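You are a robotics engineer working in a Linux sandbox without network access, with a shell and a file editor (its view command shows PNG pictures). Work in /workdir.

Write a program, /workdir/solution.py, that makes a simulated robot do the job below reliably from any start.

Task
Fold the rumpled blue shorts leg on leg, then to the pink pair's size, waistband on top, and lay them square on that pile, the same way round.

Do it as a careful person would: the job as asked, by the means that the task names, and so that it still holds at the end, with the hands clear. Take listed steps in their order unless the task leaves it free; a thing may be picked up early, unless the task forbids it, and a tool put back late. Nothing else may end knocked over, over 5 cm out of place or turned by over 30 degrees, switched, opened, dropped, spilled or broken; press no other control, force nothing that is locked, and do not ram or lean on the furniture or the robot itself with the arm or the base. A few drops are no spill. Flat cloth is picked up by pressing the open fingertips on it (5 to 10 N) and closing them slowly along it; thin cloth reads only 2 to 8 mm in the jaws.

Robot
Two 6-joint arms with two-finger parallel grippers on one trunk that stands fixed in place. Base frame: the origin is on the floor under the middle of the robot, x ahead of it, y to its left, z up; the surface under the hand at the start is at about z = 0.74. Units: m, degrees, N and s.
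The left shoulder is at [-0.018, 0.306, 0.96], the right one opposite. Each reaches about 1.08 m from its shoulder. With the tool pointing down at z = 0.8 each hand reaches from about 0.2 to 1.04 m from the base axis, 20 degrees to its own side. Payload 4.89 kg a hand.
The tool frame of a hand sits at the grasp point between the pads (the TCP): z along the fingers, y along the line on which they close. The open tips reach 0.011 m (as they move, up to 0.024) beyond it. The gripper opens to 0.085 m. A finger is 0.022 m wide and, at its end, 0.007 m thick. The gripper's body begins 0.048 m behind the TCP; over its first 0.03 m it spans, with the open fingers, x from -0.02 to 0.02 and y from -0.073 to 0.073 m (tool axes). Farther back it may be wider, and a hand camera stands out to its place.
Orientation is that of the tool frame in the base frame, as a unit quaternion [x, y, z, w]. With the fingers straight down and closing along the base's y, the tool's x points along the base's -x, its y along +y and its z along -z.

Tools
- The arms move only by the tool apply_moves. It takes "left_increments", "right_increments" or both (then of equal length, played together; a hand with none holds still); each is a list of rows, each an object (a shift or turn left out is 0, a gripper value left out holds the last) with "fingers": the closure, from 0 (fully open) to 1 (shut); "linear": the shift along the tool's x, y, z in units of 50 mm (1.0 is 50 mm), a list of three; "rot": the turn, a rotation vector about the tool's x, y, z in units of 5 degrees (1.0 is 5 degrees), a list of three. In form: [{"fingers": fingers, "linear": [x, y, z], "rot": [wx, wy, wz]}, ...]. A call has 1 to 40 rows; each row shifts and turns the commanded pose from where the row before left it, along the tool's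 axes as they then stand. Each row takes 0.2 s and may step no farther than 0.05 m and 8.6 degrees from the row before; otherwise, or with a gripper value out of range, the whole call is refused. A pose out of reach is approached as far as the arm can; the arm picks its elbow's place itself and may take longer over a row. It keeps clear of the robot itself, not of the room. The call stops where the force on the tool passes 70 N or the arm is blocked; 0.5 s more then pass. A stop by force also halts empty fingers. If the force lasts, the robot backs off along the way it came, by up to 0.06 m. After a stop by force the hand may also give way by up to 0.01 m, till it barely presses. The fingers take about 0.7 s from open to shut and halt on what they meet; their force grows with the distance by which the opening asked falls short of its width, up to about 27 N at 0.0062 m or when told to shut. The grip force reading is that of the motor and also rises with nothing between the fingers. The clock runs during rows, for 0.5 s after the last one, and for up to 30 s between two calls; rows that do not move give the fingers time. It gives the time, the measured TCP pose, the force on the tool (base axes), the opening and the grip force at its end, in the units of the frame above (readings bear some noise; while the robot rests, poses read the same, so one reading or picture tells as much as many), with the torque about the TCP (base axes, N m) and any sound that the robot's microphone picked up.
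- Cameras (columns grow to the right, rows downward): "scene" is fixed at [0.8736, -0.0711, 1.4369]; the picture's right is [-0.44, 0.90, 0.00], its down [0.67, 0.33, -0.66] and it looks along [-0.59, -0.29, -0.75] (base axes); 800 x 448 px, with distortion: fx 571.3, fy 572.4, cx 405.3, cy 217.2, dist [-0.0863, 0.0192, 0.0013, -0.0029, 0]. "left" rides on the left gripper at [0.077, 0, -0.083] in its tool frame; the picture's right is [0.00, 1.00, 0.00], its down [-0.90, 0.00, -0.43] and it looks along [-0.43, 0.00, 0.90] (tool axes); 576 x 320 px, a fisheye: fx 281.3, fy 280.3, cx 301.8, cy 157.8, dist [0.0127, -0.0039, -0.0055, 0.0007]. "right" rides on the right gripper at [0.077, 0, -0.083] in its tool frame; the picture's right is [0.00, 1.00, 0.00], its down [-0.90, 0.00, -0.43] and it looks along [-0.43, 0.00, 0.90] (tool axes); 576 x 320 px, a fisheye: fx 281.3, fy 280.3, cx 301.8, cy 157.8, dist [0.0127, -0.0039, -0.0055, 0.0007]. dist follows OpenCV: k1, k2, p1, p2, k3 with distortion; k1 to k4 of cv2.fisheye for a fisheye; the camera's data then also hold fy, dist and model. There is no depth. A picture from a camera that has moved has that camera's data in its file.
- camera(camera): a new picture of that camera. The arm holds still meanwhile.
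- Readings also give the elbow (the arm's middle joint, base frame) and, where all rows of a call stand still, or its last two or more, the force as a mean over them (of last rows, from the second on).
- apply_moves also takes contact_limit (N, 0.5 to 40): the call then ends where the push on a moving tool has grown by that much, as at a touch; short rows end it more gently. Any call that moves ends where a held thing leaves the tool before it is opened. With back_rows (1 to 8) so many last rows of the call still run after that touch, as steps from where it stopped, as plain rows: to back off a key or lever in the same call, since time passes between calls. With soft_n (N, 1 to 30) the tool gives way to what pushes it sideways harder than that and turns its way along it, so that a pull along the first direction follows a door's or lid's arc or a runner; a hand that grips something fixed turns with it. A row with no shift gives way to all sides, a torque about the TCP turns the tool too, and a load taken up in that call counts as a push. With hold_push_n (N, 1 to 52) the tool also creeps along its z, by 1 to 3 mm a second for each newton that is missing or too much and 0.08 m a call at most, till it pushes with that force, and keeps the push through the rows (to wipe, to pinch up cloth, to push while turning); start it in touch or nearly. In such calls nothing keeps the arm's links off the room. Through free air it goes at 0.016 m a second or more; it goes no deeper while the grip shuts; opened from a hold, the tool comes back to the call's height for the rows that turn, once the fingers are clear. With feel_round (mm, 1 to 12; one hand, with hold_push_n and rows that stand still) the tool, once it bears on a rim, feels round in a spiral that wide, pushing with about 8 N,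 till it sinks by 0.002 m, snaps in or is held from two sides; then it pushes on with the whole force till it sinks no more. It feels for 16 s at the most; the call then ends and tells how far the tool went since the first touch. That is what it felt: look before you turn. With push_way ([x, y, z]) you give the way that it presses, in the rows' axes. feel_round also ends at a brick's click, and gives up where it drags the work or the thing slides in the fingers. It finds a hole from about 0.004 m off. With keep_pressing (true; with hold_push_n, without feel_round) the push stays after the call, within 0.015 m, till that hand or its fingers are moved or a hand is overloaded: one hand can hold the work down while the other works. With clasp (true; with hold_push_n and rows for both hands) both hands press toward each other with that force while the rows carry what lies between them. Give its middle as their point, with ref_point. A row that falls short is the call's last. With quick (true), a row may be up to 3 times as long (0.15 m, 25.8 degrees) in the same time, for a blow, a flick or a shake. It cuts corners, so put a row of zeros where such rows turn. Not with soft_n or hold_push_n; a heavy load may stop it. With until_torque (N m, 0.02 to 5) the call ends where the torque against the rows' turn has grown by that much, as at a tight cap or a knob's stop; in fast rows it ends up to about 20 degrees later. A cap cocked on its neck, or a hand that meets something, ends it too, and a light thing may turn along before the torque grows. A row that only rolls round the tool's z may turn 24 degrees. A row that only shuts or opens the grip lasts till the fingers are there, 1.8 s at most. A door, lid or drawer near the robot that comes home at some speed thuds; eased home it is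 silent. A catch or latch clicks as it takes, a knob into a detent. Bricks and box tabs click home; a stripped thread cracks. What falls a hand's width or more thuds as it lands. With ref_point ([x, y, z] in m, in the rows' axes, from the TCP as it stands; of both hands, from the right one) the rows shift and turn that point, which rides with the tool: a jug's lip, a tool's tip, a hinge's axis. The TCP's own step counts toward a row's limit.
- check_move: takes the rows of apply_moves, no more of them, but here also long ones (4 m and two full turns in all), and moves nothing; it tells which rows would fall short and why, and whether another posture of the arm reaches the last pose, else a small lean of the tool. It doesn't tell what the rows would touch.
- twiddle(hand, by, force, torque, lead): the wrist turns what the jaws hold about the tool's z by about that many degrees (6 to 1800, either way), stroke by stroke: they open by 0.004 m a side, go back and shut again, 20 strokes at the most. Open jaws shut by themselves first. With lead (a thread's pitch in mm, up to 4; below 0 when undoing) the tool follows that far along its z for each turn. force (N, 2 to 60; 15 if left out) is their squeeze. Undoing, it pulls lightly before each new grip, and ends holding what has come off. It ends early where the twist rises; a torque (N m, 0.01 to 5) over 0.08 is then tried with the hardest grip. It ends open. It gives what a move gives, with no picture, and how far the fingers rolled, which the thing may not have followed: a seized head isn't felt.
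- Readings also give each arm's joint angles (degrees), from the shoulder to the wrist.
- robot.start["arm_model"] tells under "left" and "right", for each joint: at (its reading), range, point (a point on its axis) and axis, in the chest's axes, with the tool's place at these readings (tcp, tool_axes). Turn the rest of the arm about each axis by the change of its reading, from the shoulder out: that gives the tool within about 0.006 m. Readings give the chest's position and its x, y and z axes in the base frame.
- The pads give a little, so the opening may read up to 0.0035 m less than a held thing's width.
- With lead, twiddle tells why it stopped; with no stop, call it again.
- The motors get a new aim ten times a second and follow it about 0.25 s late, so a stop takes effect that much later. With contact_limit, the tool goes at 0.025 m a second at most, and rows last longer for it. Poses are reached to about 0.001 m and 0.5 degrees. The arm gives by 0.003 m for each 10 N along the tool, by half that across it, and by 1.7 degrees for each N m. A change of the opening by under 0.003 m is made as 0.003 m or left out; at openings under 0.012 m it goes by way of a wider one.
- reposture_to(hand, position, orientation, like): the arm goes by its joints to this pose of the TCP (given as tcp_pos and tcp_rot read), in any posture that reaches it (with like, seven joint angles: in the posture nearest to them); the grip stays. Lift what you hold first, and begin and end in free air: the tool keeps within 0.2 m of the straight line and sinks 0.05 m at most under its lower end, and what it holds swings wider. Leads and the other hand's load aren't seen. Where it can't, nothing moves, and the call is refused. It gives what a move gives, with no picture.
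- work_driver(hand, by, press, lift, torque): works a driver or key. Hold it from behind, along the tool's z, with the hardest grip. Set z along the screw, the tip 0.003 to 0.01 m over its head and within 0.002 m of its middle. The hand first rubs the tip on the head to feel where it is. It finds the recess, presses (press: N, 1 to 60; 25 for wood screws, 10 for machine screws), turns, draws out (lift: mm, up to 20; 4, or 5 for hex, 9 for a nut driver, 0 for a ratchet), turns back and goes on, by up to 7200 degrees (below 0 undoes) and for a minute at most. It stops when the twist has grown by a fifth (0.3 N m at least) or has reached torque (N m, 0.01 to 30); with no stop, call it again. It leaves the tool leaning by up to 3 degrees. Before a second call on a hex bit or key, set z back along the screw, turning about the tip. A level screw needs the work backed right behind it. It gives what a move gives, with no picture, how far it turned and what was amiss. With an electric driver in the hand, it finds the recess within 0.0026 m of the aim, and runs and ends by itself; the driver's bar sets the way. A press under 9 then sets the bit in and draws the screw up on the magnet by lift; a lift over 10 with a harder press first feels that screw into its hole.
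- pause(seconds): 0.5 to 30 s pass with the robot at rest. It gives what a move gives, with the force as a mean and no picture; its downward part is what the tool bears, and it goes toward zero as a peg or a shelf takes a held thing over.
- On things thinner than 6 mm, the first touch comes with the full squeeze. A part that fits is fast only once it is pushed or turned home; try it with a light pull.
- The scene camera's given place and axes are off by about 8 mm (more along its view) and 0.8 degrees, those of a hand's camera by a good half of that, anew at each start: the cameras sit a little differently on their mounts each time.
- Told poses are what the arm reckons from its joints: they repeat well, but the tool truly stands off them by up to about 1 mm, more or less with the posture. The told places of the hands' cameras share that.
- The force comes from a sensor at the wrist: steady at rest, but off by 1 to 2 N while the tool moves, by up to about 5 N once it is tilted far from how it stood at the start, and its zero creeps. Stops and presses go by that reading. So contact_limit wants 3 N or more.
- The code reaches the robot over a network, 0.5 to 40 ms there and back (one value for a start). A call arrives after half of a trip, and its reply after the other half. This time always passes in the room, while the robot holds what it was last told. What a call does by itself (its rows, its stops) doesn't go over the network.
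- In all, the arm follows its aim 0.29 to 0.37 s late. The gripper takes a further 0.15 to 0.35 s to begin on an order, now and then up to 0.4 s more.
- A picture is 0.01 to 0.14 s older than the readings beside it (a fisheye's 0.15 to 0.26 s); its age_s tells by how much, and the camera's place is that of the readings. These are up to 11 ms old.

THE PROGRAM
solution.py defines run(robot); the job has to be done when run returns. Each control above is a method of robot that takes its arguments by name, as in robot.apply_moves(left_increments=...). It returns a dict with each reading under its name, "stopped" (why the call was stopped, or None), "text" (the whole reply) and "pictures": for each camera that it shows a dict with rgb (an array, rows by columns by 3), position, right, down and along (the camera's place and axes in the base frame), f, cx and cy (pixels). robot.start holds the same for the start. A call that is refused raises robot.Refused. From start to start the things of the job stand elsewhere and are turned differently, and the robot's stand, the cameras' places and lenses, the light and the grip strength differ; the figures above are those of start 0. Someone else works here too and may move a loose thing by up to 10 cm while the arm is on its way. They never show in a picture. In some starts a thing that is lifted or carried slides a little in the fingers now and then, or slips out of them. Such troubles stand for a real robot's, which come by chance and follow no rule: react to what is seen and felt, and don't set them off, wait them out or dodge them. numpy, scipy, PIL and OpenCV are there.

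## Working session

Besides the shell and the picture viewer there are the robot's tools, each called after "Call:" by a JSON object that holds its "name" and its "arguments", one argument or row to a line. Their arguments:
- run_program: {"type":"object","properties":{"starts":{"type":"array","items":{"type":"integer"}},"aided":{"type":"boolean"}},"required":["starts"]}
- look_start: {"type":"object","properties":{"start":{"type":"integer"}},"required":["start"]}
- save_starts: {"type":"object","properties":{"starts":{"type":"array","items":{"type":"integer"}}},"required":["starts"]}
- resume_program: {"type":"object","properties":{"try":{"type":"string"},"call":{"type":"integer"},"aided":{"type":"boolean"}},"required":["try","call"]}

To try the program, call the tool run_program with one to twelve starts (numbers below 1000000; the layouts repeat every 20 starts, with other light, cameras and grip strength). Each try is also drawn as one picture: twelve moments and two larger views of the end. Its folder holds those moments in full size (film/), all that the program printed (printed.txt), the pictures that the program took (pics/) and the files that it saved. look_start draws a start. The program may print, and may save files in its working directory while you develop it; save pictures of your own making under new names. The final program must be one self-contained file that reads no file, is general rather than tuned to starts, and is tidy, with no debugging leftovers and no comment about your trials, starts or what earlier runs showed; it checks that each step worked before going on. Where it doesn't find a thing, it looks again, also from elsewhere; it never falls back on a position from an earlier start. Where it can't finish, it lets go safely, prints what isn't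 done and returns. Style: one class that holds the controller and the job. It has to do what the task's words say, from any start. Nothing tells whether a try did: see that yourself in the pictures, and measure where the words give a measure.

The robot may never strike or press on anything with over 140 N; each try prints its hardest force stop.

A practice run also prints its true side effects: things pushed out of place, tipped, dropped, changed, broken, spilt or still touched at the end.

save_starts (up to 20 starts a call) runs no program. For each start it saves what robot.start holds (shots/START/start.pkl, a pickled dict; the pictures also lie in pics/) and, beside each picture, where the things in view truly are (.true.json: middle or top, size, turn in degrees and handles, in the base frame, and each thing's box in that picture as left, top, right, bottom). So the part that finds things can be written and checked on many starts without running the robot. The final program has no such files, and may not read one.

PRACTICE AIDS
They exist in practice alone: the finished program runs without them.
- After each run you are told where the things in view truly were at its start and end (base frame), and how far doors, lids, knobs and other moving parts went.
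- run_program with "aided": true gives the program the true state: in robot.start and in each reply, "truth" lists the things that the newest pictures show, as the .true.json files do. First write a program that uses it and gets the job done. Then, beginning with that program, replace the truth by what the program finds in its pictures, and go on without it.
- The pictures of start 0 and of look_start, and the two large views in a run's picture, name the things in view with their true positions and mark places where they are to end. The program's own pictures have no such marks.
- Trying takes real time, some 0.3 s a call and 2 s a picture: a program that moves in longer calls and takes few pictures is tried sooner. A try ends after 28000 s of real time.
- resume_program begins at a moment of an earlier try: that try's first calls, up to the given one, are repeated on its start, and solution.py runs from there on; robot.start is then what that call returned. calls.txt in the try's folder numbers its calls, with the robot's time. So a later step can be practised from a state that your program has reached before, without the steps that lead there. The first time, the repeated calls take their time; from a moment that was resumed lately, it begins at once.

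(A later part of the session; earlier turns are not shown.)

```bash
cd /workdir && sed -n 1,520p dev/main.py
```

```text
"""Folds the blue shorts leg on leg, then to the pink pair's size, and lays them on that pile.

A pose is [x, y, z, yaw, lean_x, lean_y]: the place of the shut fingertips, the tool's turn about
the vertical, and how far the fingers swing from straight down toward the base's x and y (degrees).
"""
from itertools import combinations, permutations, product
from types import SimpleNamespace

import cv2
import numpy as np
from scipy import ndimage, optimize
from scipy.spatial.transform import Rotation as Rot

HANDS = ("left", "right")
SIDE = {"left": 1.0, "right": -1.0}
OTHER = {"left": "right", "right": "left"}
MOST_STEPS = 50
FLARE = 15.5
SWEEPS = {"narrow": ((0, 0.49), (0.5, 0.25), (1, 0.012)),
          "wide": ((0, 0.53), (0, 0.42), (0.1, 0.35), (0.3, 0.31), (1, 0.012)),
          "waist": ((0, 0.53), (0, 0.45), (1, 0.012))}
TABLE = 0.74
PILE = 0.032
JAW = 0.085
TIP = 0.023
CAMERA = np.array([0.077, 0.0, -0.083 - TIP])
STRETCHED = 0.80
GIRTH = np.array([0.085, 0.085, 0.08, 0.08, 0.08, 0.07, 0.04])
CELL = 0.002
GRID = np.stack(np.meshgrid(np.arange(0.1, 1.3, CELL), np.arange(-1.1, 1.1, CELL), indexing="ij"), -1)


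def unit(v):
    return np.asarray(v, float) / (np.linalg.norm(v) + 1e-12)


def distance(a, b):
    return np.linalg.norm(np.subtract(a, b), axis=-1)


def heading(v):
    return float(np.degrees(np.arctan2(v[1], v[0])))


def toward(angle):
    return np.array([np.cos(np.radians(angle)), np.sin(np.radians(angle))])


def left_of(v):
    return np.array([-v[1], v[0]])


def wrap(angle, period=360.0):
    return (angle + period / 2) % period - period / 2


# ---------------------------------------------------------------- the arms

def pose_at(xy, height, yaw, lean=(0.0, 0.0)):
    return np.array([xy[0], xy[1], TABLE + height, yaw, lean[0], lean[1]])


def axes(pose):
    swing = Rot.from_rotvec([pose[5], -pose[4], 0.0], degrees=True)
    return (swing * Rot.from_rotvec([0.0, 0.0, pose[3]], degrees=True)).as_matrix() * [-1, 1, -1]


def shortening(opening):
    """How far the fingertips draw back as the jaws open."""
    return TIP + 0.0332 - np.sqrt(0.0572 ** 2 - (opening / 2 - 0.006) ** 2)


def shoulder(hand):
    return np.array([0.06, 0.42 * SIDE[hand], 0.96])


def pan(hand, wrist):
    """The heading of the arm's plane when its wrist is there."""
    d = wrist[:2] - shoulder(hand)[:2]
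    return heading(d) + SIDE[hand] * np.degrees(np.arcsin(min(0.134 / np.linalg.norm(d), 1.0)))


def skeleton(hand, pose):
    """Both sides of the elbow, the three wrist joints, the gripper's body and its camera."""
    R = axes(pose)
    wrist = pose[:3] - (0.242 + TIP) * R[:, 2]
    out = np.append(toward(pan(hand, wrist)), 0.0)
    across = np.append(left_of(out), 0.0)
    offset = 0.134 * SIDE[hand] * across
    knuckle = wrist - 0.1 * unit(np.cross(R[:, 2], across))
    arm = knuckle + offset - shoulder(hand)
    length = np.linalg.norm(arm)
    rise = np.arctan2(arm[2], arm @ out) + np.arccos(min((0.425 ** 2 + length ** 2 - 0.392 ** 2) / (0.85 * length), 1.0))
    elbow = shoulder(hand) + 0.425 * (np.cos(rise) * out + [0, 0, np.sin(rise)])
    return np.array([elbow - offset, elbow, knuckle + offset, knuckle, wrist,
                     pose[:3] - 0.09 * R[:, 2], pose[:3] + R @ CAMERA])


def trespass(poses, room):
    """By how much the poses overstep the arms' reach, the walls, the table and each other (m)."""
    over, beads = [], []
    for hand, pose in poses.items():
        bones = skeleton(hand, pose)
        over += [distance(bones[2], shoulder(hand)) - STRETCHED,
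                 0.3 - distance(bones[4, :2], shoulder(hand)[:2]),
                 max(np.max(bones[:, 0] + GIRTH), pose[0] + 0.04) - room.back,
                 room.side - min(np.min(bones[:, 1] - GIRTH), pose[1] - 0.03),
                 min(pose[2], TABLE + 0.1) + 0.045 - bones[6, 2]]
        chain = np.column_stack([bones, 0.88 * GIRTH])
        beads.append(np.linspace(chain[:-1], chain[1:], 6).reshape(-1, 4))
    if len(beads) == 2:
        a, b = beads[0][:, None], beads[1]
        over.append(np.max(a[..., 3] + b[:, 3] - distance(a[..., :3], b[:, :3])))
    return np.maximum(over, 0.0)


def leaned(poses, room):
    """The poses with the fingers leaned by as little as makes them workable."""
    def with_lean(extra):
        return {h: p + [0, 0, 0, 0, *e] for (h, p), e in zip(poses.items(), extra.reshape(-1, 2))}

    def cost(extra):
        return np.append(extra, 2000 * trespass(with_lean(extra), room))

    if not trespass(poses, room).any():
        return poses
    return with_lean(optimize.least_squares(cost, np.ones(2 * len(poses)), bounds=(-55, 55), ftol=1e-3, max_nfev=30).x)


def workable(poses, room):
    """The leaned poses, drawn in toward easy reach together where leaning is not enough."""
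    for _ in range(30):
        result = leaned(poses, room)
        over = trespass(result, room).max()
        if over < 0.006:
            break
        inward = unit([0.55, 0.0] - np.mean([p[:2] for p in poses.values()], 0)) * [1.0, 0.3]
        poses = {h: p + [*unit(inward) * max(over, 0.01), 0, 0, 0, 0] for h, p in poses.items()}
    return result


# ---------------------------------------------------------------- the pictures

def project(pic, points):
    """Pixels of base-frame points in a hand camera's fisheye picture, and their angle off its axis."""
    x, y, z = np.moveaxis((points - pic.position) @ pic.axes, -1, 0)
    r = np.hypot(x, y) + 1e-12
    angle = np.arctan2(r, z)
    bent = angle * np.polyval([*pic.dist[3::-1], 1.0], angle ** 2) / r
    return np.stack([pic.f * x * bent + pic.cx, pic.fy * y * bent + pic.cy], -1).astype(np.float32), angle


def past_fingers(pic, pose):
    """The pixels that the open fingers of the camera's own hand leave free."""
    mask = np.ones(pic.rgb.shape[:2], np.uint8)
    parts = (((-0.016, 0.016), (0.037, 0.057), (-0.053, -0.008)), ((-0.02, 0.022), (0.034, 0.072), (-0.073, -0.045)))
    for side, part in product((-1, 1), parts):
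        box = np.array(list(product(*part))) * [1, side, 1]
        cv2.fillConvexPoly(mask, cv2.convexHull(project(pic, pose[:3] + box @ axes(pose).T)[0].astype(np.int32)), 0)
    return mask


def top_view(pictures, height):
    """The pictures merged into a map of the level plane that high over the table."""
    plane = np.dstack([GRID, np.full(GRID.shape[:2], TABLE + height)])
    total, weights = np.zeros(plane.shape), np.zeros(plane.shape[:2])
    for pic in pictures:
        pixels, angle = project(pic, plane)
        weight = cv2.remap(pic.free, pixels, None, cv2.INTER_NEAREST) * (angle < 0.98) / distance(plane, pic.position) ** 16
        total += cv2.remap(pic.rgb, pixels, None, cv2.INTER_LINEAR, borderMode=cv2.BORDER_REPLICATE) * weight[..., None]
        weights += weight
    rgb = total / np.maximum(weights, 1e-9)[..., None]
    r, g, b = np.log(cv2.GaussianBlur(rgb, (0, 0), 0.8) + 5).transpose(2, 0, 1)
    cold, magenta = b - r, r + b - 2 * g
    return SimpleNamespace(rgb=rgb, seen=weights > 0, cold=cold, magenta=magenta, blue=cold > 0.14,
                           pink=(magenta > 0.15) & (cold > -0.62) & (cold < 0.05))


def trued(pic, error):
    """The picture with its camera's turn, shift and focal length corrected."""
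    return SimpleNamespace(**{**vars(pic), "axes": pic.axes @ Rot.from_rotvec(error[:3]).as_matrix(),
                              "position": pic.position + pic.axes @ error[3:6],
                              "f": pic.f * (1 + error[6]), "fy": pic.fy * (1 + error[6])})


def matches(first, second):
    """Where the same details lie on the maps of two pictures."""
    views = [top_view([pic], 0.01) for pic in (first, second)]
    grey = [v.rgb[..., 0] / (cv2.GaussianBlur(v.rgb[..., 0], (0, 0), 6) + 10) for v in views]
    grey = [np.clip(250 * g - 110, 0, 255).astype(np.uint8) for g in grey]
    shared = ndimage.minimum_filter(views[0].seen & views[1].seen, 41).astype(np.uint8)
    spots = cv2.goodFeaturesToTrack(grey[0], 80, 0.02, 8, mask=shared, blockSize=9)
    if spots is None:
        return np.zeros((2, 0, 3))
    moved, found, _ = cv2.calcOpticalFlowPyrLK(*grey, spots, None, winSize=(25, 25), maxLevel=1)
    return [np.insert(GRID[0, 0] + CELL * p[found == 1][:, ::-1], 2, TABLE + 0.01, 1) for p in (spots, moved)]


def camera_error(pictures):
    """The correction under which pictures taken at one place, with the hand turned, agree best."""
    pairs = [(pair, matches(*pair)) for pair in combinations(pictures, 2)]

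    def corrected(pic, points, error):
        x, y, z = ((points - pic.position) @ pic.axes).T
        pic, off = trued(pic, error), np.hypot(x, y) + 1e-9
        rays = np.column_stack([x, y, off / np.tan(np.arctan2(off, z) / (1 + error[6]))]) @ pic.axes.T
        return (pic.position + rays * (points[:, 2:] - pic.position[2]) / rays[:, 2:])[:, :2]

    def misfit(error):
        apart = np.vstack([corrected(a, here, error) - corrected(b, there, error) for (a, b), (here, there) in pairs])
        return np.append(np.arcsinh(apart / 0.0007), error / np.repeat([0.008, 0.004, 0.012], [3, 3, 1]))

    return optimize.least_squares(misfit, np.zeros(7), x_scale=0.005).x


def patch(mask, least=0.012):
    """The largest patch in a mask of the map, or None if it is smaller than `least` (m^2)."""
    labels, _ = ndimage.label(ndimage.binary_opening(mask, np.ones((3, 3))))
    sizes = np.bincount(labels.ravel(), minlength=2)[1:] * CELL ** 2
    if sizes.max() < least:
        return None
    mask = ndimage.binary_fill_holes(labels == 1 + sizes.argmax())
    contour = cv2.findContours(mask.astype(np.uint8), cv2.RETR_EXTERNAL, cv2.CHAIN_APPROX_NONE)[0][0][:, 0]
    points = GRID[mask]
    return SimpleNamespace(mask=mask, points=points, centre=points.mean(0), area=len(points) * CELL ** 2,
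                           outline=GRID[contour[:, 1], contour[:, 0]])


def creased(view, shape):
    """The area of the shadows that creases cast on the cloth (cm^2)."""
    grey = cv2.GaussianBlur(np.log(view.rgb.sum(2) + 15), (0, 0), 1.5)
    return np.sum((ndimage.grey_closing(grey, 11) - grey > 0.09) & ndimage.minimum_filter(shape.mask, 11)) * (100 * CELL) ** 2


def extreme(shape, direction):
    return shape.outline[np.argmax(shape.outline @ direction)]


def inward(shape, point):
    return unit(shape.points[distance(shape.points, point) < 0.045].mean(0) - point)


def corners(shape):
    """The outline's outward corners, each with its angle."""
    angles = np.array([np.sum(distance(shape.points, p) < 0.04) for p in shape.outline[::2]]) * CELL ** 2 * 360 / (np.pi * 0.04 ** 2)
    angles += np.linspace(0, 0.01, len(angles))
    sharp = (angles == ndimage.minimum_filter1d(angles, 21, mode="wrap")) & (angles < 150)
    return list(zip(shape.outline[::2][sharp], angles[sharp]))


def notches(shape):
    """The deepest point of each bay in the outline."""
    hull = np.sort(cv2.convexHull(shape.outline.astype(np.float32), returnPoints=False).ravel())
    for a, b in zip(hull, np.append(hull[1:], hull[0] + len(shape.outline))):
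        bay = np.take(shape.outline, range(a, b + 1), 0, mode="wrap")
        depth = np.abs((bay - bay[0]) @ left_of(unit(bay[-1] - bay[0])))
        if depth.max() > 0.03:
            yield bay[depth > depth.max() - 0.004].mean(0)


def find_waistband(shape):
    """The waistband's ends and the crotch, if the shorts lie spread with these in their outline."""
    best = None
    for ((a, angle_a), (b, angle_b)), crotch in product(combinations(corners(shape), 2), notches(shape)):
        middle, across = (a + b) / 2, unit(a - b)
        down = left_of(across) * np.sign(left_of(across) @ (crotch - middle))
        bulge = distance(np.linspace(a, b, 12)[:, None], shape.outline).min(1).max()
        flaws = [(distance(a, b) - 0.355) / 0.038, ((crotch - middle) @ down - 0.28) / 0.033, (crotch - middle) @ across / 0.08,
                 bulge / 0.035, max(angle_a, angle_b) / 126, 0.125 / shape.area]
        if np.abs(flaws).max() < 1 and (best is None or np.linalg.norm(flaws) < best.flaw):
            best = SimpleNamespace(ends=(a, b), middle=middle, down=down, crotch=crotch, bulge=bulge, flaw=np.linalg.norm(flaws))
    return best


def lies_flat(shape, waist, leeway):
    """Whether the shorts lie smooth, with both legs straight beside each other and pointing away from the robot."""
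    down = unit(waist.crotch - waist.middle)
    probes = [waist.crotch + down * along + left_of(down) * side * out
              for side in (-1, 1) for along, out in ((0.135, 0.1), (0.125, 0.18), (0.0, 0.215))]
    return (shape.area > 0.2 and shape.creases < 14 * leeway and waist.bulge < 0.014 * leeway and distance(*waist.ends) > 0.342
            and abs(heading(down)) < 50 and all(distance(shape.points, p).min() < 0.004 for p in probes))


def find_strip(shape, leeway):
    """The way from the waistband to the hems, if the shorts lie smoothly leg on leg."""
    axis = np.linalg.eigh(np.cov(shape.points.T))[1][:, 1]
    axis *= -np.sign(np.sum(((shape.points - shape.centre) @ axis) ** 3))
    waist_in, waist_out, hem_in, hem_out = (extreme(shape, a * axis + b * left_of(axis)) for a, b in ((-1, -0.9), (-1, 0.7), (1, -0.8), (1, 0.8)))
    flaws = [(distance(waist_in, waist_out) - 0.175) / 0.022, (distance(hem_in, hem_out) - 0.245) / 0.025,
             (distance(waist_in, hem_in) - 0.45) / 0.025, (distance(waist_out, hem_out) - 0.47) / 0.028,
             (shape.area - 0.112) / 0.006, shape.creases / 11]
    return toward(heading(axis) - FLARE) if np.abs(flaws).max() < leeway else None


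def find_pile(shape):
    """The pink pair's middle, size and outline about the middle, the way from its fold to its waistband, and that to its open side."""
    centre, size, angle = cv2.minAreaRect(shape.outline.astype(np.float32))
    empty = centre - shape.centre
    out = toward(angle if size[0] > size[1] else angle + 90)
    up, out = (way * np.sign(way @ empty) for way in (left_of(out), out))
    return SimpleNamespace(centre=np.array(centre), size=np.sort(size), outline=shape.outline - centre, up=up, out=out)


def on_pile(pile, points):
    """The points in the pile's own axes."""
    return (points - pile.centre) @ np.column_stack([pile.up, pile.out])


def off_pile(pile, points):
    """How far the points lie outside the pile's edges."""
    return np.max(np.abs(on_pile(pile, points)) - pile.size / 2, -1)


def untidiness(packet, pile):
    """The worst way in which the folded shorts differ from the pile under them; 1 is the most that is still neat."""
    outline = on_pile(pile, packet.outline)
    beyond = np.array([-outline.min(0), outline.max(0)]) - pile.size / 2
    apart = distance(packet.outline[:, None], pile.centre + pile.outline).min(1)
    return max(np.abs(beyond).max() / 0.015, np.abs(beyond.sum(0) - 0.006).max() / 0.018, apart.mean() / 0.012, packet.creases / 60)


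def find_room(view, shorts, pink):
    """The table's near edge, the walls behind it and beside the pile, and where other things begin on its left."""
    xs, ys = GRID[:, 0, 0], GRID[0, :, 1]
    bare = view.seen & ~ndimage.maximum_filter(shorts.mask | pink.mask, 13)
    colour = np.ma.array(view.cold, mask=~bare | (np.abs(ys - shorts.centre[1]) > 0.3))
    step = np.ma.median(np.abs(sum(np.roll(colour, i, 0) - np.roll(colour, -i, 0) for i in range(1, 7)) / 5), 1).filled(1.0)
    edges = xs[(step > 0.18) & (step == ndimage.maximum_filter1d(step, 15))]
    near = np.max(edges[edges < shorts.centre[0] - 0.1], initial=xs[0])
    back = np.min(edges[edges > shorts.centre[0] + 0.1], initial=xs[-1])
    rows = (xs > near + 0.03) & (xs < back - 0.03)
    things = bare & ((np.abs(view.cold - np.ma.median(colour[rows])) > 0.42) | (view.magenta > 0.11))
    things = ndimage.binary_opening(things, np.ones((5, 5)))[rows].any(0)
    left = np.min(ys[things & (ys > shorts.points[:, 1].max())], initial=shorts.centre[1] + 0.5)
    return SimpleNamespace(near=near, back=back - 0.01, left=left - 0.01, side=pink.points[:, 1].min() - 0.025)


# ---------------------------------------------------------------- the robot and its job

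class Setback(Exception):
    """A step went wrong; the hands let go and the job goes on from what is then seen."""


class ShortsFolder:
    def __init__(self, robot):
        self.robot = robot
        self.state = robot.start
        self.errors = {h: np.zeros(7) for h in HANDS}
        self.room = SimpleNamespace(back=np.inf, side=-np.inf)
        self.middle = None      # of the free part of the table, between the pile and the other things
        self.pile = None
        self.home = None        # where the pile belongs, once it has been drawn out
        self.drawn = False
        self.done = ["found"]   # what has been done to the shorts, step by step
        self.let_go = []        # where both hands last laid down their corners
        self.misses = 0         # pinches in a row that caught nothing

    # Moving

    def pose(self, hand):
        R = Rot.from_quat(self.state[hand + "_tcp_rot"]).as_matrix()
        tip = self.state[hand + "_tcp_pos"] + TIP * R[:, 2]
        _, _, z, w = Rot.from_matrix(R * [-1, 1, -1]).as_quat()
        arm = pan(hand, tip - 0.265 * R[:, 2])
        lean = unit(R[:2, 2]) * np.degrees(np.arccos(min(-R[2, 2], 1.0)))
        return np.array([*tip, arm + wrap(2 * heading((w, z)) - arm), *lean])

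    def send(self, rows, **options):
        self.state = self.robot.apply_moves(**{h + "_increments": r for h, r in rows.items()}, **options)
        if self.state["stopped"]:
            raise Setback(self.state["stopped"])

    def follow(self, path, speed, opening=None):
        """Takes the hands in straight lines through a list of {hand: pose}."""
        step, turn = 0.2 * speed, 15.0 if speed > 0.22 else 7.0
        at = {h: self.pose(h) for h in path[0]}
        rows = {h: [] for h in at}
        for goal in path:
            count = int(max(max(distance(goal[h][:3], at[h][:3]) / step, distance(goal[h][3:], at[h][3:]) / turn) for h in at)) + 1
            for h in at:
                line = np.linspace(at[h], goal[h], count + 1)
                for a, b in zip(line, line[1:]):
                    A, B = axes(a), axes(b)
                    shift = b[:3] - a[:3] - TIP * (B[:, 2] - A[:, 2])
                    rows[h].append({"linear": (A.T @ shift / 0.05).tolist(),
                                    "rot": (Rot.from_matrix(A.T @ B).as_rotvec(degrees=True) / 5).tolist(),
                                    **({} if opening is None else {"fingers": 1 - opening / JAW})})
            at = goal
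        for i in range(0, max(map(len, rows.values())), 40):
            self.send({h: r[i:i + 40] for h, r in rows.items()}, quick=speed > 0.22)
        if any(distance(self.pose(h)[:3], at[h][:3]) > 0.025 for h in at):
            raise Setback("a hand fell short of its goal")

    def move(self, path, speed=0.4, opening=None):
        """Follows the path, with the fingers leaned as reach, the walls and the other arm demand."""
        at = {h: self.pose(h) for h in path[0]}
        steps, stride = [], 0.2 * speed * max(int(0.62 / speed), 1)
        for goal in path:
            count = int(max(distance(goal[h][:3], at[h][:3]) for h in at) / stride) + 1
            steps += [workable({h: at[h] + (goal[h] - at[h]) * (i + 1) / count for h in at}, self.room) for i in range(count)]
            at = goal
        self.follow(steps, speed, opening)

    def lifted(self, hands, by):
        return {h: self.pose(h) + [0, 0, by, 0, 0, 0] for h in hands}

    # Looking

    def look(self, places, yaws, height=0.54, roll=0.0):
        """Pictures from straight above the places, {hand: xy}."""
        goals = {}
        for h, xy in places.items():
            goals[h] = pose_at(xy, height, yaws[h], [roll, 0] - 15 * toward(yaws[h]))
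            goals[h][:3] -= axes(goals[h]) @ CAMERA
        self.move([goals], opening=JAW)
        self.state = self.robot.pause(seconds=0.5)
        pictures = []
        for h in places:
            pic = SimpleNamespace(**self.robot.camera(camera=h)["pictures"][h])
            pic.axes = np.column_stack([pic.right, pic.down, pic.along])
            pic.free = past_fingers(pic, self.pose(h))
            pictures.append(trued(pic, self.errors[h]))
        return pictures

    def look_around(self, xy, yaw=90.0, roll=0.0):
        return self.look({h: np.add(xy, [0, 0.18 * SIDE[h]]) for h in HANDS}, {h: yaw * SIDE[h] for h in HANDS}, roll=roll)

    def get_bearings(self):
        """Finds the shorts and the pile, trues the hand cameras and measures the free part of the table."""
        for place in ((0.52, 0.05), (0.7, 0.05), (0.52, 0.3)):
            view = top_view(self.look_around(place, 0.0), 0.02)
            shorts, pink = patch(view.blue), patch(view.pink)
            if shorts and pink:
                break
        else:
            raise Setback("the blue shorts and the pink pair are not both in sight")
        self.room.side = pink.points[:, 1].min() - 0.025
        looks = [self.look_around(shorts.centre, *turn) for turn in ((0, 0), (90, 18), (90, -10))]
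        pictures = []
        for h, own in zip(HANDS, zip(*looks)):
            self.errors[h] = camera_error(own)
            pictures += [trued(pic, self.errors[h]) for pic in own]
        pink = self.see_pile(pink.centre)
        view = top_view(pictures, 0.0)
        self.room = find_room(view, patch(view.blue) or shorts, pink)
        self.centre_work()

    def centre_work(self):
        self.middle = np.array([self.room.near + self.room.back, self.room.left + self.pile.centre[1] + self.pile.size[1] / 2]) / 2

    def search(self, colour, height, look, about):
        """The patch of that colour; `look` is tried from further places until it is seen whole."""
        pictures = []
        for shift in ((0, 0), (0.15, -0.15), (-0.1, 0.15), (0.2, 0.2)):
            pictures += look(about + shift)
            view = top_view(pictures, height)
            shape = patch(getattr(view, colour))
            if shape and view.seen[ndimage.maximum_filter(shape.mask, 7)].all():
                shape.creases, shape.view = creased(view, shape), view
                return shape
        raise Setback(f"the {colour} shorts are not in sight")

    def look_at_pile(self, xy):
        return self.look({"right": xy + [0, 0.07]}, {"right": 0.0}, 0.5)

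    def see_pile(self, about):
        pink = self.search("pink", PILE - 0.004, self.look_at_pile, about)
        pile = find_pile(pink)
        if self.pile and (np.abs(pile.size - self.pile.size).max() > 0.015 or min(pile.up @ self.pile.up, pile.out @ self.pile.out) < 0):
            raise Setback("the pile is partly hidden")
        self.pile = pile
        return pink

    def survey(self):
        """The shorts on the table; the pile is looked at again if it shows where it should not."""
        shorts = self.search("blue", 0.008, self.look_around, self.middle - [0.05, 0])
        pink = patch(shorts.view.pink)
        if pink and off_pile(self.pile, pink.outline).max() > 0.03:
            self.see_pile(self.pile.centre)
            if not self.drawn:
                self.centre_work()
        return shorts

    # Holding cloth

    def pinchable(self, xy):
        """Whether the fingers keep clear there of the table's edge, the wall and the pile's edge."""
        return self.room.near + 0.025 < xy[0] < self.room.back - 0.04 and not -0.04 < off_pile(self.pile, xy) < 0.05

    def plan_pinches(self, grips, turn, free=0.0):
        """The best poses for {hand: (xy, heading of the jaws)} from which the hands can turn on by `turn`, and their cost."""
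        choices = []
        for h, (xy, jaws) in grips.items():
            options = []
            for flip, off, pitch in product((-90, 90), np.arange(-free, free + 1, 30.0), range(-32, 33, 8)):
                yaw = pan(h, xy) + wrap(jaws + flip + off - pan(h, xy))
                height = PILE * (off_pile(self.pile, xy) < 0.01) + 0.003 + 0.011 * abs(np.sin(np.radians(pitch)))
                pose = pose_at(xy, height, yaw, pitch * toward(yaw))
                twist = max(abs(yaw - pan(h, xy)), abs(yaw + turn + 25))
                options.append((abs(pitch) + 0.4 * abs(off) + 0.02 * twist + 10 * max(twist - 135, 0) + 1e4 * trespass({h: pose}, self.room).max(), pose))
            choices.append(sorted(options, key=lambda option: option[0])[:14])
        plans = [(dict(zip(grips, poses)), sum(costs)) for costs, poses in (zip(*pair) for pair in product(*choices))]
        return min(((poses, cost + 1e4 * trespass(poses, self.room).max()) for poses, cost in plans), key=lambda plan: plan[1])

    def pinch(self, poses, opening, thickness=0.0):
        """Presses the open fingertips on the cloth, closes them along it and lifts it a little."""
        def tips(height):
            return {h: p + [*(shortening(opening) * axes(p)[:, 2] + [0, 0, height]), 0, 0, 0] for h, p in poses.items()}

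        self.misses += 1
        self.move([tips(0.1)], opening=opening)
        self.follow([tips(0.03), tips(0.01), tips(0.003), tips(0.0)], 0.2)
        for _ in range(3):
            light = [h for h in poses if self.state[h + "_ft_force"][2] < 3.5]
            if light:
                self.send({h: [{}] * 4 for h in light}, hold_push_n=7)
        widths = [*np.linspace(opening, 0.014, int(opening / 0.008)), 0.0]
        closing = [{"fingers": 1 - b / JAW, "linear": [0, 0, (shortening(b) - shortening(a)) / 0.05]} for a, b in zip(widths, widths[1:])]
        self.send({h: closing + [{}] * 5 + [{"linear": (axes(p)[2] * rise / 0.05).tolist()} for rise in (0.002, 0.002, 0.004, 0.004, 0.008)]
                   for h, p in poses.items()})
```

```bash
cd /workdir && sed -n 520,870p dev/main.py
```

```text
                   for h, p in poses.items()})
        self.tighten(poses)
        if not all(self.holds(h) and self.state[h + "_grip_width"] > thickness for h in poses):
            raise Setback("a pinch caught too little cloth")
        self.misses = 0
        self.done.append("lifted")

    def tighten(self, hands):
        """Shuts weak grips anew."""
        for _ in range(2):
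            weak = [h for h in hands if self.state[h + "_grip_force"] < 14]
            if weak:
                self.send({h: [{"fingers": 1 - (self.state[h + "_grip_width"] + 0.003) / JAW}, {"fingers": 1.0}] for h in weak})

    def holds(self, hand):
        return 0.0008 < self.state[hand + "_grip_width"] < 0.03

    def carry(self, path, speed=0.18):
        self.move(path, speed)
        if not all(map(self.holds, path[0])):
            raise Setback("the cloth slipped out of a hand")

    def release(self, hands, opening=0.045):
        """Lets go, after easing any stretch that would make the cloth spring."""
        if len(hands) == 2 and self.tension() > 1.5:
            now = {h: self.pose(h) for h in hands}
            ease = unit(now["left"][:3] - now["right"][:3]) * min(0.0005 * self.tension(), 0.008)
            self.follow([{h: now[h] - [*SIDE[h] * ease, 0, 0, 0] for h in hands}], 0.1)
        self.send({h: [{"fingers": 1 - opening / JAW}] for h in hands})
        self.let_go = [self.pose(h)[:2] for h in hands]
        self.move([self.lifted(hands, 0.1)], 0.2)

    def hold(self):
        """What both hands hold, as (middle x, y, height, heading from right to left, span), and a function from such figures to poses."""
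        now = {h: self.pose(h) for h in HANDS}
        line, middle = now["left"][:2] - now["right"][:2], (now["left"] + now["right"]) / 2

        def poses(x, y, height, angle, span, tilt=0.0):
            half = span / 2 * toward(tilt)
            return {h: pose_at((x, y) + SIDE[h] * half[0] * toward(angle), height - SIDE[h] * half[1],
                               now[h][3] + wrap(angle - heading(line))) for h in HANDS}

        return np.array([*middle[:2], middle[2] - TABLE, 90 + wrap(heading(line) - 90), np.linalg.norm(line)]), poses

    def tension(self):
        line = unit(self.pose("left")[:3] - self.pose("right")[:3])
        return np.subtract(self.state["right_ft_force"], self.state["left_ft_force"]) @ line / 2

    def stand_aside(self, hand):
        y = max(self.middle[1] + 0.45, 0.3) if hand == "left" else self.middle[1] - 0.42
        self.move([{hand: pose_at((0.45, y), 0.4, 0.0)}], opening=JAW)

    # Laying the shorts out flat

    def trail(self, hand):
        """Lets the shorts hang free from one hand and draws them out along the table."""
        start = self.pose(hand)
        first, last = (self.middle + [-0.08, SIDE[hand] * y] for y in (-0.16, 0.26))
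        self.carry([{hand: pose_at(start[:2], max(start[2] - TABLE, 0.45), start[3])}, {hand: pose_at(first, 0.64, start[3])}], 0.22)
        self.carry([{hand: pose_at(first + t * (last - first), height, start[3])} for t, height in ((0, 0.54), (0.2, 0.46), (1, 0.04))])
        self.release([hand])
        self.let_go = []
        self.done[-1] = "shaken out"

    def shake_out(self, grip):
        """Picks the shorts up by their top layer alone, so that whatever is folded falls open."""
        poses, _ = min((self.plan_pinches({h: grip}, 0.0, 60) for h in HANDS), key=lambda plan: plan[1])
        hand, = poses
        self.stand_aside(OTHER[hand])
        self.pinch(poses, 0.042 if self.misses else 0.03)
        self.trail(hand)

    def top_grip(self, shorts):
        """Inside the sharpest corner; after each miss it is the next sharpest, and the shorts' middle comes last."""
        points = [point for point, _ in sorted(corners(shorts), key=lambda corner: corner[1])]
        grips = [(point + 0.04 * inward(shorts, point), heading(inward(shorts, point)) + 90) for point in points]
        grips = [grip for grip in grips if self.pinchable(grip[0])]
        grips.append((min(shorts.points[::25], key=lambda p: distance(p, shorts.centre) - self.pinchable(p)), 90.0))
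        return grips[self.misses % len(grips)]

    def plan_pair(self, grips, free):
        """Shares two grips out between the hands."""
        plans = []
        for left, right in permutations(grips):
            turn = wrap(90 - heading(left[0] - right[0]))
            if abs(turn) < 125:
                poses, cost = self.plan_pinches({"left": left, "right": right}, turn, free)
                plans.append((poses, cost + 0.3 * abs(turn)))
        return min(plans, key=lambda plan: plan[1])[0]

    def spread(self, widest, slack, end):
        """Lifts what both hands hold, stretches it and lays it out toward the robot, up to `end`. Gives the span at which it was taut."""
        start, poses = self.hold()

        def level(x, height, span):
            return np.array([x, min(end[1], self.room.left - 0.15 - span / 2), height, 90, span])

        x, span = max(self.room.near + 0.17, 0.46), start[4] - 0.005
        self.carry([poses(*start + (level(x, 0.53, span) - start) * [t, t, rise, t, 1])
                    for t, rise in ((0.05, 0.2), (0.25, 0.45), (0.5, 0.7), (0.75, 0.9), (1, 1))], 0.22)
        while span < widest and self.tension() < 2.2:
            span += 0.025 if slack and self.tension() < 1.0 else 0.007
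            self.carry([poses(*level(x, 0.53, span))])
        taut = span - 0.0008 * self.tension()
        span = min(taut - slack, 0.6)
        narrowing = max(span - 2 * (self.room.left - self.middle[1] - 0.125), 0)
        far = min(workable(poses(*level(end[0] + 0.56, 0.5, span)), self.room)["left"][0], 1.0)
        sweep = SWEEPS["waist" if not slack else "wide" if taut > 0.45 else "narrow"]
        self.carry([poses(*level(far + (end[0] - far) * t, height, span - narrowing * t * t)) for t, height in sweep], 0.42)
        self.release(HANDS)
        return taut

    def corner_grip(self, shorts, point, angle):
        """A sharp corner is pinched from both its edges, a blunt one across its edge; each miss moves the grip inward."""
        way = inward(shorts, point)
        depth, jaws = (0.022, 90) if (angle < 115) == (self.misses % 2 == 0) else (0.016, 0)
        for more in (0.0, 0.015, 0.03):
            xy = point + (depth + 0.008 * self.misses + more) * way
            if self.pinchable(xy):
                return xy, heading(way) + jaws
        return None

    def open_out(self, shorts, reuse):
        """Spreads the shorts by two sharp corners far apart along one side; `reuse` lists how many may be those last held."""
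        def merit(pair):
            (a, angle_a), (b, angle_b) = pair
            reused = sum(any(distance(p, held) < 0.12 for held in self.let_go) for p in (a, b))
            aside = abs((shorts.centre - a) @ left_of(unit(b - a)))
            return distance(a, b) + 0.8 * aside - 0.003 * (max(angle_a, 95) + max(angle_b, 95)) + (reused in reuse)

        usable = [corner for corner in corners(shorts) if self.corner_grip(shorts, *corner)]
        pairs = [pair for pair in combinations(usable, 2) if distance(pair[0][0], pair[1][0]) > 0.22]
        for pair in sorted(pairs, key=merit, reverse=True)[:5]:
            poses = self.plan_pair([self.corner_grip(shorts, *corner) for corner in pair], 60)
            if trespass(poses, self.room).max() < 0.008:
                self.pinch(poses, 0.04)
                taut = self.spread(0.66, 0.015, (max(self.room.near + 0.105, 0.35), self.middle[1] - 0.045))
                self.done[-1] = "opened by the hems" if taut > 0.595 else "opened"
                return
        self.shake_out(self.top_grip(shorts))

    def waist_grips(self, waist):
        """Grips across the waistband; where it looks short, they keep clear of an end that may be tucked under."""
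        inset = 0.022 + 0.8 * max(0.355 - distance(*waist.ends), 0)
        return [(end + inset * unit(waist.middle - end) + (0.012 + 0.006 * self.misses) * waist.down, heading(waist.down))
                for end in waist.ends]

    def lay_flat(self, waist):
        """Spreads the shorts by the ends of their waistband."""
        self.pinch(self.plan_pair(self.waist_grips(waist), 30), 0.04)
        self.spread(0.365, 0.0, (max(self.room.near + 0.045, 0.32), self.middle[1] - 0.015))
        self.done[-1] = "laid flat"

    # Folding

    def fold_legs(self, waist):
        """Lifts the shorts by their centre line, so that the legs fall together, and lays them on their side."""
        down = unit(waist.crotch - waist.middle)
        grips = {"left": (waist.crotch - (0.016 + 0.006 * self.misses) * down, heading(down) + 90),
                 "right": (waist.middle + 0.02 * down, heading(down) + 90)}
        angle, tilt, steep = 70, 28, 45
        self.pinch(self.plan_pinches(grips, angle - heading(down))[0], 0.045)
        start, poses = self.hold()
        span, way = start[4], toward(angle - 90)
        (reach, drop), depth = span * toward(tilt), 0.497
        end = [min(self.room.back - 0.12, 0.93), self.middle[1] - 0.18] + reach / 2 * toward(angle)
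        top = np.array([*end - way * (depth + 0.05), depth + 0.01 - drop / 2, angle, span])
        lift = ((0, 0.25, 0, tilt), (0, 0.55, 0.1, (tilt + steep) / 2), (0.1, 0.95, 0.3, steep), (0.5, 1, 0.65, steep), (1, 1, 1, tilt))
        self.carry([poses(*start + (top - start) * [t, t, rise, turn, 1], slope) for t, rise, turn, slope in lift])
        brush = [poses(*top + [*way * ahead, -sink, 0, 0], tilt) for ahead, sink in ((0.0, 0.05), (0.14, 0.09))]
        low = poses(*end - way * drop, 0.01 + drop / 2, angle, span, tilt)
        self.carry([*brush, low, {**low, "right": low["right"] + [*way * drop, -drop, 0, 0, 0]}], 0.16)
        self.release(HANDS)
        self.done[-1] = "leg on leg"

    def fold_grips(self, shorts, down):
        """Grips near both ends of the line at which the shorts fold to the pile's length."""
        out, along = left_of(down), shorts.outline @ down
        fold = np.percentile(along, 1) + self.pile.size[0] - 0.009
        across = shorts.outline[np.abs(along - fold) < 0.012] @ out
        inner, outer = across[across < across.mean()].mean(), across[across > across.mean()].mean()
        return {"left": (fold * down + (inner + 0.035) * out, heading(down)),
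                "right": (fold * down + (outer - 0.03 - 0.008 * self.misses) * out, heading(down))}

    def lay_path(self, centre, span):
        """Holds along which the hanging, folded shorts are laid on a pile there."""
        length, width = self.pile.size
        fold = centre - (length / 2 - 0.022) * self.pile.up + (span / 2 + 0.043 - width / 2) * self.pile.out
        return [(*fold + ahead * self.pile.up, PILE + height, heading(-self.pile.out), span)
                for ahead, height in ((0.285, 0.295), (0.27, 0.255), (0.14, 0.125), (0.0, 0.015))]

    def fold_onto_pile(self, shorts, down):
        """Lifts the shorts across the hips, so that they fold to size, and lays them on the pile, waistband on top."""
        grips = self.fold_grips(shorts, down)
        line = grips["left"][0] - grips["right"][0]
        self.pinch(self.plan_pinches(grips, wrap(heading(-self.pile.out) - heading(line)))[0], 0.065, 0.0045)
        start, poses = self.hold()
        top, *rest = self.lay_path(self.pile.centre, start[4] + 0.005)
        self.carry([poses(*start + (top - start) * [t, t, rise, turn, rise])
                    for t, rise, turn in ((0, 0.4, 0), (0, 0.85, 0), (0.05, 1, 0.3), (0.3, 1, 0.6), (0.7, 1, 0.9), (1, 1, 1))], 0.16)
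        self.carry([poses(*hold) for hold in rest], 0.12)
        self.release(HANDS, 0.05)
        self.done[-1] = "on the pile"
        self.stand_aside("left")

    # Bringing the pile within reach of both hands

    def room_needed(self):
        """How far the pile has to come out along the table for both hands to work over it."""
        def fits(hold, most):
            x, y, height, angle, span = hold
            poses = leaned({h: pose_at((x, y) + SIDE[h] * span / 2 * toward(angle), height, -90) for h in HANDS}, self.room)
            return trespass(poses, self.room).max() < 0.005 and all(np.linalg.norm(p[4:]) < most for p in poses.values())

        for shift in (0.0, *np.arange(0.06, 0.25, 0.02)):
            leans = np.array([45, 45, 35, 25]) + (0 if shift else 8)
            if all(map(fits, self.lay_path(self.pile.centre + [0, shift], 0.21), leans)):
                break
        return shift

    def draw_pile(self, by):
        """Slides the pile to the left under the right hand's fingertips."""
        if self.home is None:
            self.home = self.pile.centre
        spot = self.pile.centre + [-0.005, 0.045]
        self.move([{"right": pose_at(spot, PILE + 0.08, -90)}], opening=JAW)
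        self.follow([{"right": pose_at(spot, PILE - shortening(JAW), -90)}], 0.1)
        self.send({"right": [{}] * 5}, hold_push_n=16)
        count = int(by / 0.014) + 1
        self.drawn = True
        self.send({"right": [{"linear": (axes(self.pose("right"))[1] * (by + 0.008) / count / 0.05).tolist()}] * count}, hold_push_n=16)
        self.pile.centre = self.pile.centre + [0, by]
        self.move([self.lifted(["right"], 0.1)], 0.2)
        self.see_pile(self.pile.centre)

    def push_pile_home(self):
        """Pushes the pile back to its place by its side."""
        def tips(centre, gap, height):
            return {"right": pose_at(centre + [-0.009, self.pile.outline[:, 1].max() + gap], height, -90, (0, -25))}

        self.move([tips(self.pile.centre, 0.045, 0.12)], opening=JAW)
        self.follow([tips(self.pile.centre, 0.045, 0.002)], 0.15)
        self.follow([tips(self.home, 0.003, 0.002)], 0.06)
        self.pile.centre, self.drawn = self.home, False
        self.follow([tips(self.home, 0.05, 0.01), tips(self.home, 0.06, 0.15)], 0.2)

    # The job

    def finish(self):
        """Checks the shorts on the pile and puts the pile back. If they do not lie neatly, takes them off again."""
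        limit = min(0.7 + 0.1 * self.done.count("on the pile"), 1.0)
        packet = self.search("blue", PILE + 0.01, self.look_at_pile, self.pile.centre)
        neat = untidiness(packet, self.pile) < limit
        if self.drawn:
            self.push_pile_home()
            packet = self.search("blue", PILE + 0.01, self.look_at_pile, self.pile.centre)
            neat = neat and untidiness(packet, self.pile) < 1.3
        if not neat:
            self.done.append("found untidy")
            self.shake_out((self.pile.centre + (self.pile.size[0] / 2 - 0.035) * self.pile.up, heading(self.pile.out)))
        return neat

    def fold_to_size(self, shorts, leeway):
        """Brings the pile within reach, or, once it is, folds the shorts onto it."""
        down = find_strip(shorts, leeway + 0.2 * self.drawn + self.misses)
        if down is None or self.misses >= 3:
            self.done.append("found untidy")
            self.misses = 0
            return
        if not self.drawn:
            self.see_pile(self.pile.centre)
            shift = self.room_needed()
            if shift:
                self.draw_pile(shift)
                return
        self.fold_onto_pile(shorts, down)

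    def work_toward_leg_on_leg(self, shorts, leeway):
        last = self.done[-1]
        waist = find_waistband(shorts) if self.misses < 3 else None
        in_vain = waist and last == "laid flat" and (distance(*waist.ends) < 0.34 or self.done[-3:] == [last] * 3)
        bunched = shorts.area < 0.09 and last not in ("found", "shaken out")
        if waist and lies_flat(shorts, waist, leeway + self.misses):
            self.fold_legs(waist)
        elif waist and not in_vain and all(self.pinchable(xy) for xy, _ in self.waist_grips(waist)):
            self.lay_flat(waist)
        elif bunched or last == "found untidy" or self.misses >= 3 or all(step.startswith("opened") for step in self.done[-4:]):
            self.shake_out(self.top_grip(shorts))
        elif last == "laid flat":
            self.open_out(shorts, [0])
        elif last == "opened by the hems" and self.done[-2] != last and shorts.area > 0.145:
            self.open_out(shorts, [2])
        else:
            self.open_out(shorts, [0, 1])

    def advance(self):
        """Looks at the shorts and does the step that they call for. Tells whether the job is then done."""
        leeway = 1 + len(self.done) / 30
        if self.done[-1] == "on the pile":
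            return self.finish()
        if self.done[-1] == "leg on leg":
            self.fold_to_size(self.survey(), leeway)
        elif self.drawn:
            self.stand_aside("left")
            self.push_pile_home()
        else:
            self.work_toward_leg_on_leg(self.survey(), leeway)
        return False

    def recover(self):
        """Lays down whatever still hangs from a hand, lets go and lifts the hands clear."""
        for attempt in range(5):
            hanging = [h for h in HANDS if self.holds(h) and self.pose(h)[2] > TABLE + 0.15]
            try:
                if hanging and attempt < 2:
                    self.send({OTHER[hanging[0]]: [{"fingers": 0.0}]})
                    self.stand_aside(OTHER[hanging[0]])
                    self.trail(hanging[0])
                else:
                    self.send({h: [{"fingers": 0.4}] for h in HANDS})
                    self.move([self.lifted(HANDS, 0.1)], 0.2)
                return
            except (Setback, self.robot.Refused) as trouble:
                print("While letting go:", trouble)

    def work(self):
        for step in range(MOST_STEPS + 4):
            if step >= MOST_STEPS and not self.drawn and self.done[-1] not in ("leg on leg", "on the pile"):
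                break
            try:
                if self.middle is None:
                    self.get_bearings()
                if self.advance():
                    print("Done: the blue shorts lie folded on the pile.")
                    return
            except (Setback, self.robot.Refused) as trouble:
                print("Setback:", trouble)
                self.recover()
        print("Not done: the blue shorts do not lie neatly folded on the pile; they were last", self.done[-1])
        if self.drawn:
            print("Not done: the pile is not back in its place.")


def run(robot):
    ShortsFolder(robot).work()
```

```bash
cd /workdir && cat dev/t_dev.py dev/spy.py dev/sum.py dev/rows.py dev/build.sh
```

```text
MOST_STEPS=STEPS_DEV
def print(*a,file=None):
    import builtins
    builtins.print(*a,file=file) if file else note('PRINT',*[str(k)[:150] for k in a])
_ut=untidiness
def untidiness(p,pile):
    o=on_pile(pile,p.outline);b=np.array([-o.min(0),o.max(0)])-pile.size/2;u=_ut(p,pile)
    note('PACKET %.2f'%u,'near,left,far,right',(b.ravel()*1000).round(),'size',np.ptp(o,axis=0).round(3),'apart %.4f'%distance(p.outline[:,None],pile.centre+pile.outline).min(1).mean(),'creases %.0f'%p.creases,'t',SPY.t)
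    show(JOB,'end %.2f'%u,None,lines=[(pile.centre+pile.outline)[::5]],box=(pile.centre,.22));return u
class Dev(ShortsFolder):
    def survey(j):
        s=super().survey();v=VIEW;globals()['VIEW']=s.view;w=find_waistband(s);cs=corners(s);st=j.done[-1]=='leg on leg'
        what=('strip' if find_strip(s,1+len(j.done)/30+j.misses+.2*j.drawn) is not None else 'badstrip') if st else 'flat' if w and lies_flat(s,w,1+len(j.done)/30+j.misses) else 'waist' if w else 'heap'
        note('STATE',j.done[-1],'->',what,'t %.0f'%SPY.t,'area %.3f'%s.area,'creases %.0f'%s.creases,[int(a) for _,a in cs],w and np.round([distance(*w.ends),distance(w.middle,w.crotch),w.bulge],3))
        show(j,what+' %.3f c%.0f '%(s.area,s.creases)+j.done[-1].split()[-1],s,[p for p,_ in cs],[[*w.ends,w.crotch]] if w else [])
        return s
    def get_bearings(j):
        super().get_bearings();r=j.room;c=j.pile.centre
        note('pile',c.round(4),j.pile.size.round(3),round(heading(j.pile.up),1),'room',np.round([r.near-c[0],r.back-c[0],r.side-c[1],r.left-c[1]],3))
        note({h:(m*1000).round(1).tolist() for h,m in j.errors.items()})
    def see_pile(j,a):
        r=super().see_pile(a);note('seen pile',j.pile.centre.round(4),j.pile.size.round(3),round(heading(j.pile.up),1));return r
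    def spread(j,*a):
        t=super().spread(*a);note('taut %.3f'%t);return t
def run(robot):
    global JOB
    robot=Spy(robot);JOB=Dev(robot)
    try: JOB.work()
    except Exception: note(_tb.format_exc())
    note('DONE',JOB.done,'t',robot.t)

# ======== development only
import time as _t, traceback as _tb
class Spy:
    def __init__(s,robot):
        s.r=robot;s.start=robot.start;s.Refused=robot.Refused;s.n=0;s.t0=_t.time();s.f=open('log.txt','w',buffering=1);s.truth=None;s.things={};s.t=0
        s.tr(robot.start);global SPY;SPY=s
    def tr(s,st):
        for o in st.get('truth') or []:
            s.things[o['name']]=o
            if o['name']=='blue shorts':
                s.truth=o;print('    T',o.get('own_corners'),o.get('neck'),o.get('lies_open'),'top',o.get('top_z'),o.get('corners'),file=s.f)
    def __getattr__(s,name):
        def call(**k):
            st=getattr(s.r,name)(**k);s.n+=1;s.t=st.get('time',s.t)
            o={a:(len(b) if a.endswith('ments') else b) for a,b in k.items() if b is not False}
            o=' '.join(f"{a.replace('_increments','')}={b}" for a,b in o.items())
            extra=[l[:200] for l in st['text'].split('\n') if any(w in l for w in('reach','stopped','sound','short','slip','clear','heard','meet')) and not l.startswith('tru')]
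            if name=='camera': print(f'[{s.n}] camera {o}',file=s.f)
            else: print(f"[{s.n} t={s.t:.0f} r={_t.time()-s.t0:.0f}] {o}",*[f"| {h[0]} {np.round(st[h+'_tcp_pos'],3).tolist()} F{st[h+'_ft_force']} w{st[h+'_grip_width']*1000:.1f} g{st[h+'_grip_force']:.0f}" for h in HANDS if h+'_increments' in k],*['!!'+e for e in extra],file=s.f)
            s.tr(st);return st
        return call
def note(*a): print('  #',*a,file=SPY.f)
_tv=top_view
def top_view(p,h):
    global VIEW;VIEW=_tv(p,h);return VIEW
def show(job,tag,shape=None,pts=(),lines=(),box=None):
    v=VIEW;im=np.clip(v.rgb*(170/max(np.percentile(v.rgb[...,1][v.seen],85),1)),0,255).astype(np.uint8)[::-1,::-1,::-1].copy()
    H,W=im.shape[:2];px=lambda p:(int(round(W-1-(p[1]-GRID[0,0,1])/CELL)),int(round(H-1-(p[0]-GRID[0,0,0])/CELL)))
    if shape:
        for p in shape.outline[::4]: im[px(p)[::-1]]=(255,255,255)
    for l in lines: cv2.polylines(im,[np.array([px(p) for p in l])],True,(0,255,255),1)
    t=SPY.truth
    if t and 'own_corners' in t:
        for n,p in zip(['H','H','W','W','n'],t['own_corners']+[t['neck']]): cv2.circle(im,px(p),2,(0,0,255),-1);cv2.putText(im,n,px(p),0,.4,(0,0,255),1)
    for p in pts: cv2.circle(im,px(p),4,(0,255,0),1)
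    c,r=box or (job.middle,.37);a,b=px(c+r);n=int(2*r/CELL)
    im=np.pad(im,((200,200),(200,200),(0,0)))[b+200:b+200+n,a+200:a+200+n].copy()
    cv2.putText(im,f'{SPY.n} {tag}',(3,n-5),0,.45,(0,255,255),1)
    cv2.imwrite(f'v{SPY.n:03d}_{tag.split()[0]}.png',im)
STARTS= [(0.5545, -0.0814), (0.5577, 0.0542), (0.5438, 0.1358), (0.56, 0.0202), (0.5437, 0.1365), (0.4737, 0.0186), (0.5667, 0.3462), (0.537, 0.1614), (0.6899, 0.2535), (0.6615, 0.2617), (0.5109, 0.2304), (0.5601, 0.0247), (0.5593, 0.254), (0.649, 0.2517), (0.5972, 0.0573), (0.6639, 0.2889), (0.4735, -0.0262), (0.5506, 0.105), (0.5186, 0.2129), (0.5595, -0.0428)]
import glob,sys,re
for d in sorted(glob.glob(f'runs/{sys.argv[1]}_*'),key=lambda d:int(d.split('start')[1])):
    if len(sys.argv)>2 and d.split('start')[1] not in sys.argv[2:]: continue
    o=[]
    for l in open(d+'/log.txt'):
        if 'STATE' in l: o.append(l.split('-> ')[1].split()[0])
        elif '# taut' in l: o.append('('+l.split()[2][1:]+')')
        elif 'PACKET' in l: o.append('\n    P'+l[10:].replace('near,left,far,right','').strip())
        elif 'PRINT' in l: o.append('<'+l[10:].replace('Setback: ','').strip()[:45]+'>')
        elif 'Traceback' in l: o.append('CRASH')
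    print(d.split('start')[1],*o)
import cv2,glob,sys,numpy as np,os
n=sys.argv[1];sz=int(os.environ.get('SZ',190));pat=os.environ.get('PAT','v*');cols=int(os.environ.get('COLS',0))
ds=[f'runs/{n}_start{s}' for s in sys.argv[2:]] or sorted(glob.glob(f'runs/{n}_*'),key=lambda d:int(d.split('start')[1]))
rows=[]
for d in ds:
    r=[cv2.resize(cv2.imread(f),(sz,sz),interpolation=cv2.INTER_AREA if sz<300 else cv2.INTER_CUBIC) for f in sorted(sum([glob.glob(d+f'/{p}.png') for p in pat.split(',')],[]))]
    for i in (r if cols else r[:1]): cv2.putText(i,d.split('start')[1],(3,16),0,.55,(0,0,255),2)
    if r: rows.append(r)
if cols: a=sum(rows,[]);rows=[a[i:i+cols] for i in range(0,len(a),cols)]
rows=[np.hstack(r) for r in rows];W=max(r.shape[1] for r in rows)
cv2.imwrite(os.environ.get('OUT','dev/m1.png'),np.vstack([np.pad(r,((0,0),(0,W-r.shape[1]),(0,0))) for r in rows]))
cd /workdir; (cat dev/main.py dev/spy.py; echo "STEPS_DEV=${1:-12}"; cat dev/t_dev.py) > solution.py
```

```bash
cd /workdir && python3 dev/sum.py 031
```

```text
20 heap (.313) waist <a hand fell short of its goal> waist <a hand fell short of its goal> waist <a hand fell short of its goal> waist heap (.550) heap (.590) waist (.331) flat strip strip 
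    P0.56  [-0. -4.  7.  8.] size [0.275 0.305] apart 0.0055 creases 25 t 366.0 
    P1.44  [ -1. -18.   6.  22.] size [0.273 0.305] apart 0.0113 creases 26 t 380.5 <Not done: the blue shorts do not lie neatly f>
21 heap (.314) heap (.459) heap <stopped in row 5 (right hand): the force on t> heap (.430) waist (.295) heap (.585) waist (.308) heap (.630) waist (.327) <Not done: the blue shorts do not lie neatly f>
22 heap (.315) waist (.337) waist (.330) waist (.331) flat badstrip heap heap (.327) heap (.467) <Not done: the blue shorts do not lie neatly f>
23 heap (.310) waist (.330) flat badstrip heap heap (.457) heap (.574) heap (.591) waist (.331) <Not done: the blue shorts do not lie neatly f>
25 heap (.307) heap (.467) heap (.439) waist (.561) heap heap (.494) heap (.599) heap (.639) waist (.338) <Not done: the blue shorts do not lie neatly f>
26 heap (.322) heap <a hand fell short of its goal> heap (.436) heap (.423) heap (.527) heap heap (.540) heap (.602) heap (.570) <Not done: the blue shorts do not lie neatly f>
27 heap (.305) heap (.461) heap (.451) heap (.434) heap heap (.613) heap (.643) waist (.329) waist (.318) <Not done: the blue shorts do not lie neatly f>
28 heap (.306) waist (.333) heap (.640) heap (.619) waist (.331) heap (.554) heap (.385) heap (.439) heap (.518) <Not done: the blue shorts do not lie neatly f>
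30 heap (.305) waist (.330) flat badstrip heap <stopped in row 2 (left hand): the held thing > heap heap (.478) heap (.578) waist (.319) <Not done: the blue shorts do not lie neatly f>
33 heap (.318) heap (.475) heap (.597) heap (.626) waist (.329) flat strip 
    P0.93  [ 2. -4. -2. 14.] size [0.268 0.31 ] apart 0.0060 creases 32 t 307.2 heap (.506) <Not done: the blue shorts do not lie neatly f>
36 heap (.298) heap (.465) heap (.454) heap (.576) waist (.332) waist (.322) flat badstrip heap <stopped in row 6 (right hand): the held thing> <Not done: the blue shorts do not lie neatly f>
38 heap (.326) heap (.471) heap (.432) heap (.477) heap heap (.328) heap (.435) heap (.603) heap (.631) <Not done: the blue shorts do not lie neatly f>
```

```bash
cd /workdir && SZ=210 python3 dev/rows.py 031 20 21 22 23 25 26 && OUT=dev/m2.png SZ=210 python3 dev/rows.py 031 27 28 30 33 36 38
```

```text
(no output)
```

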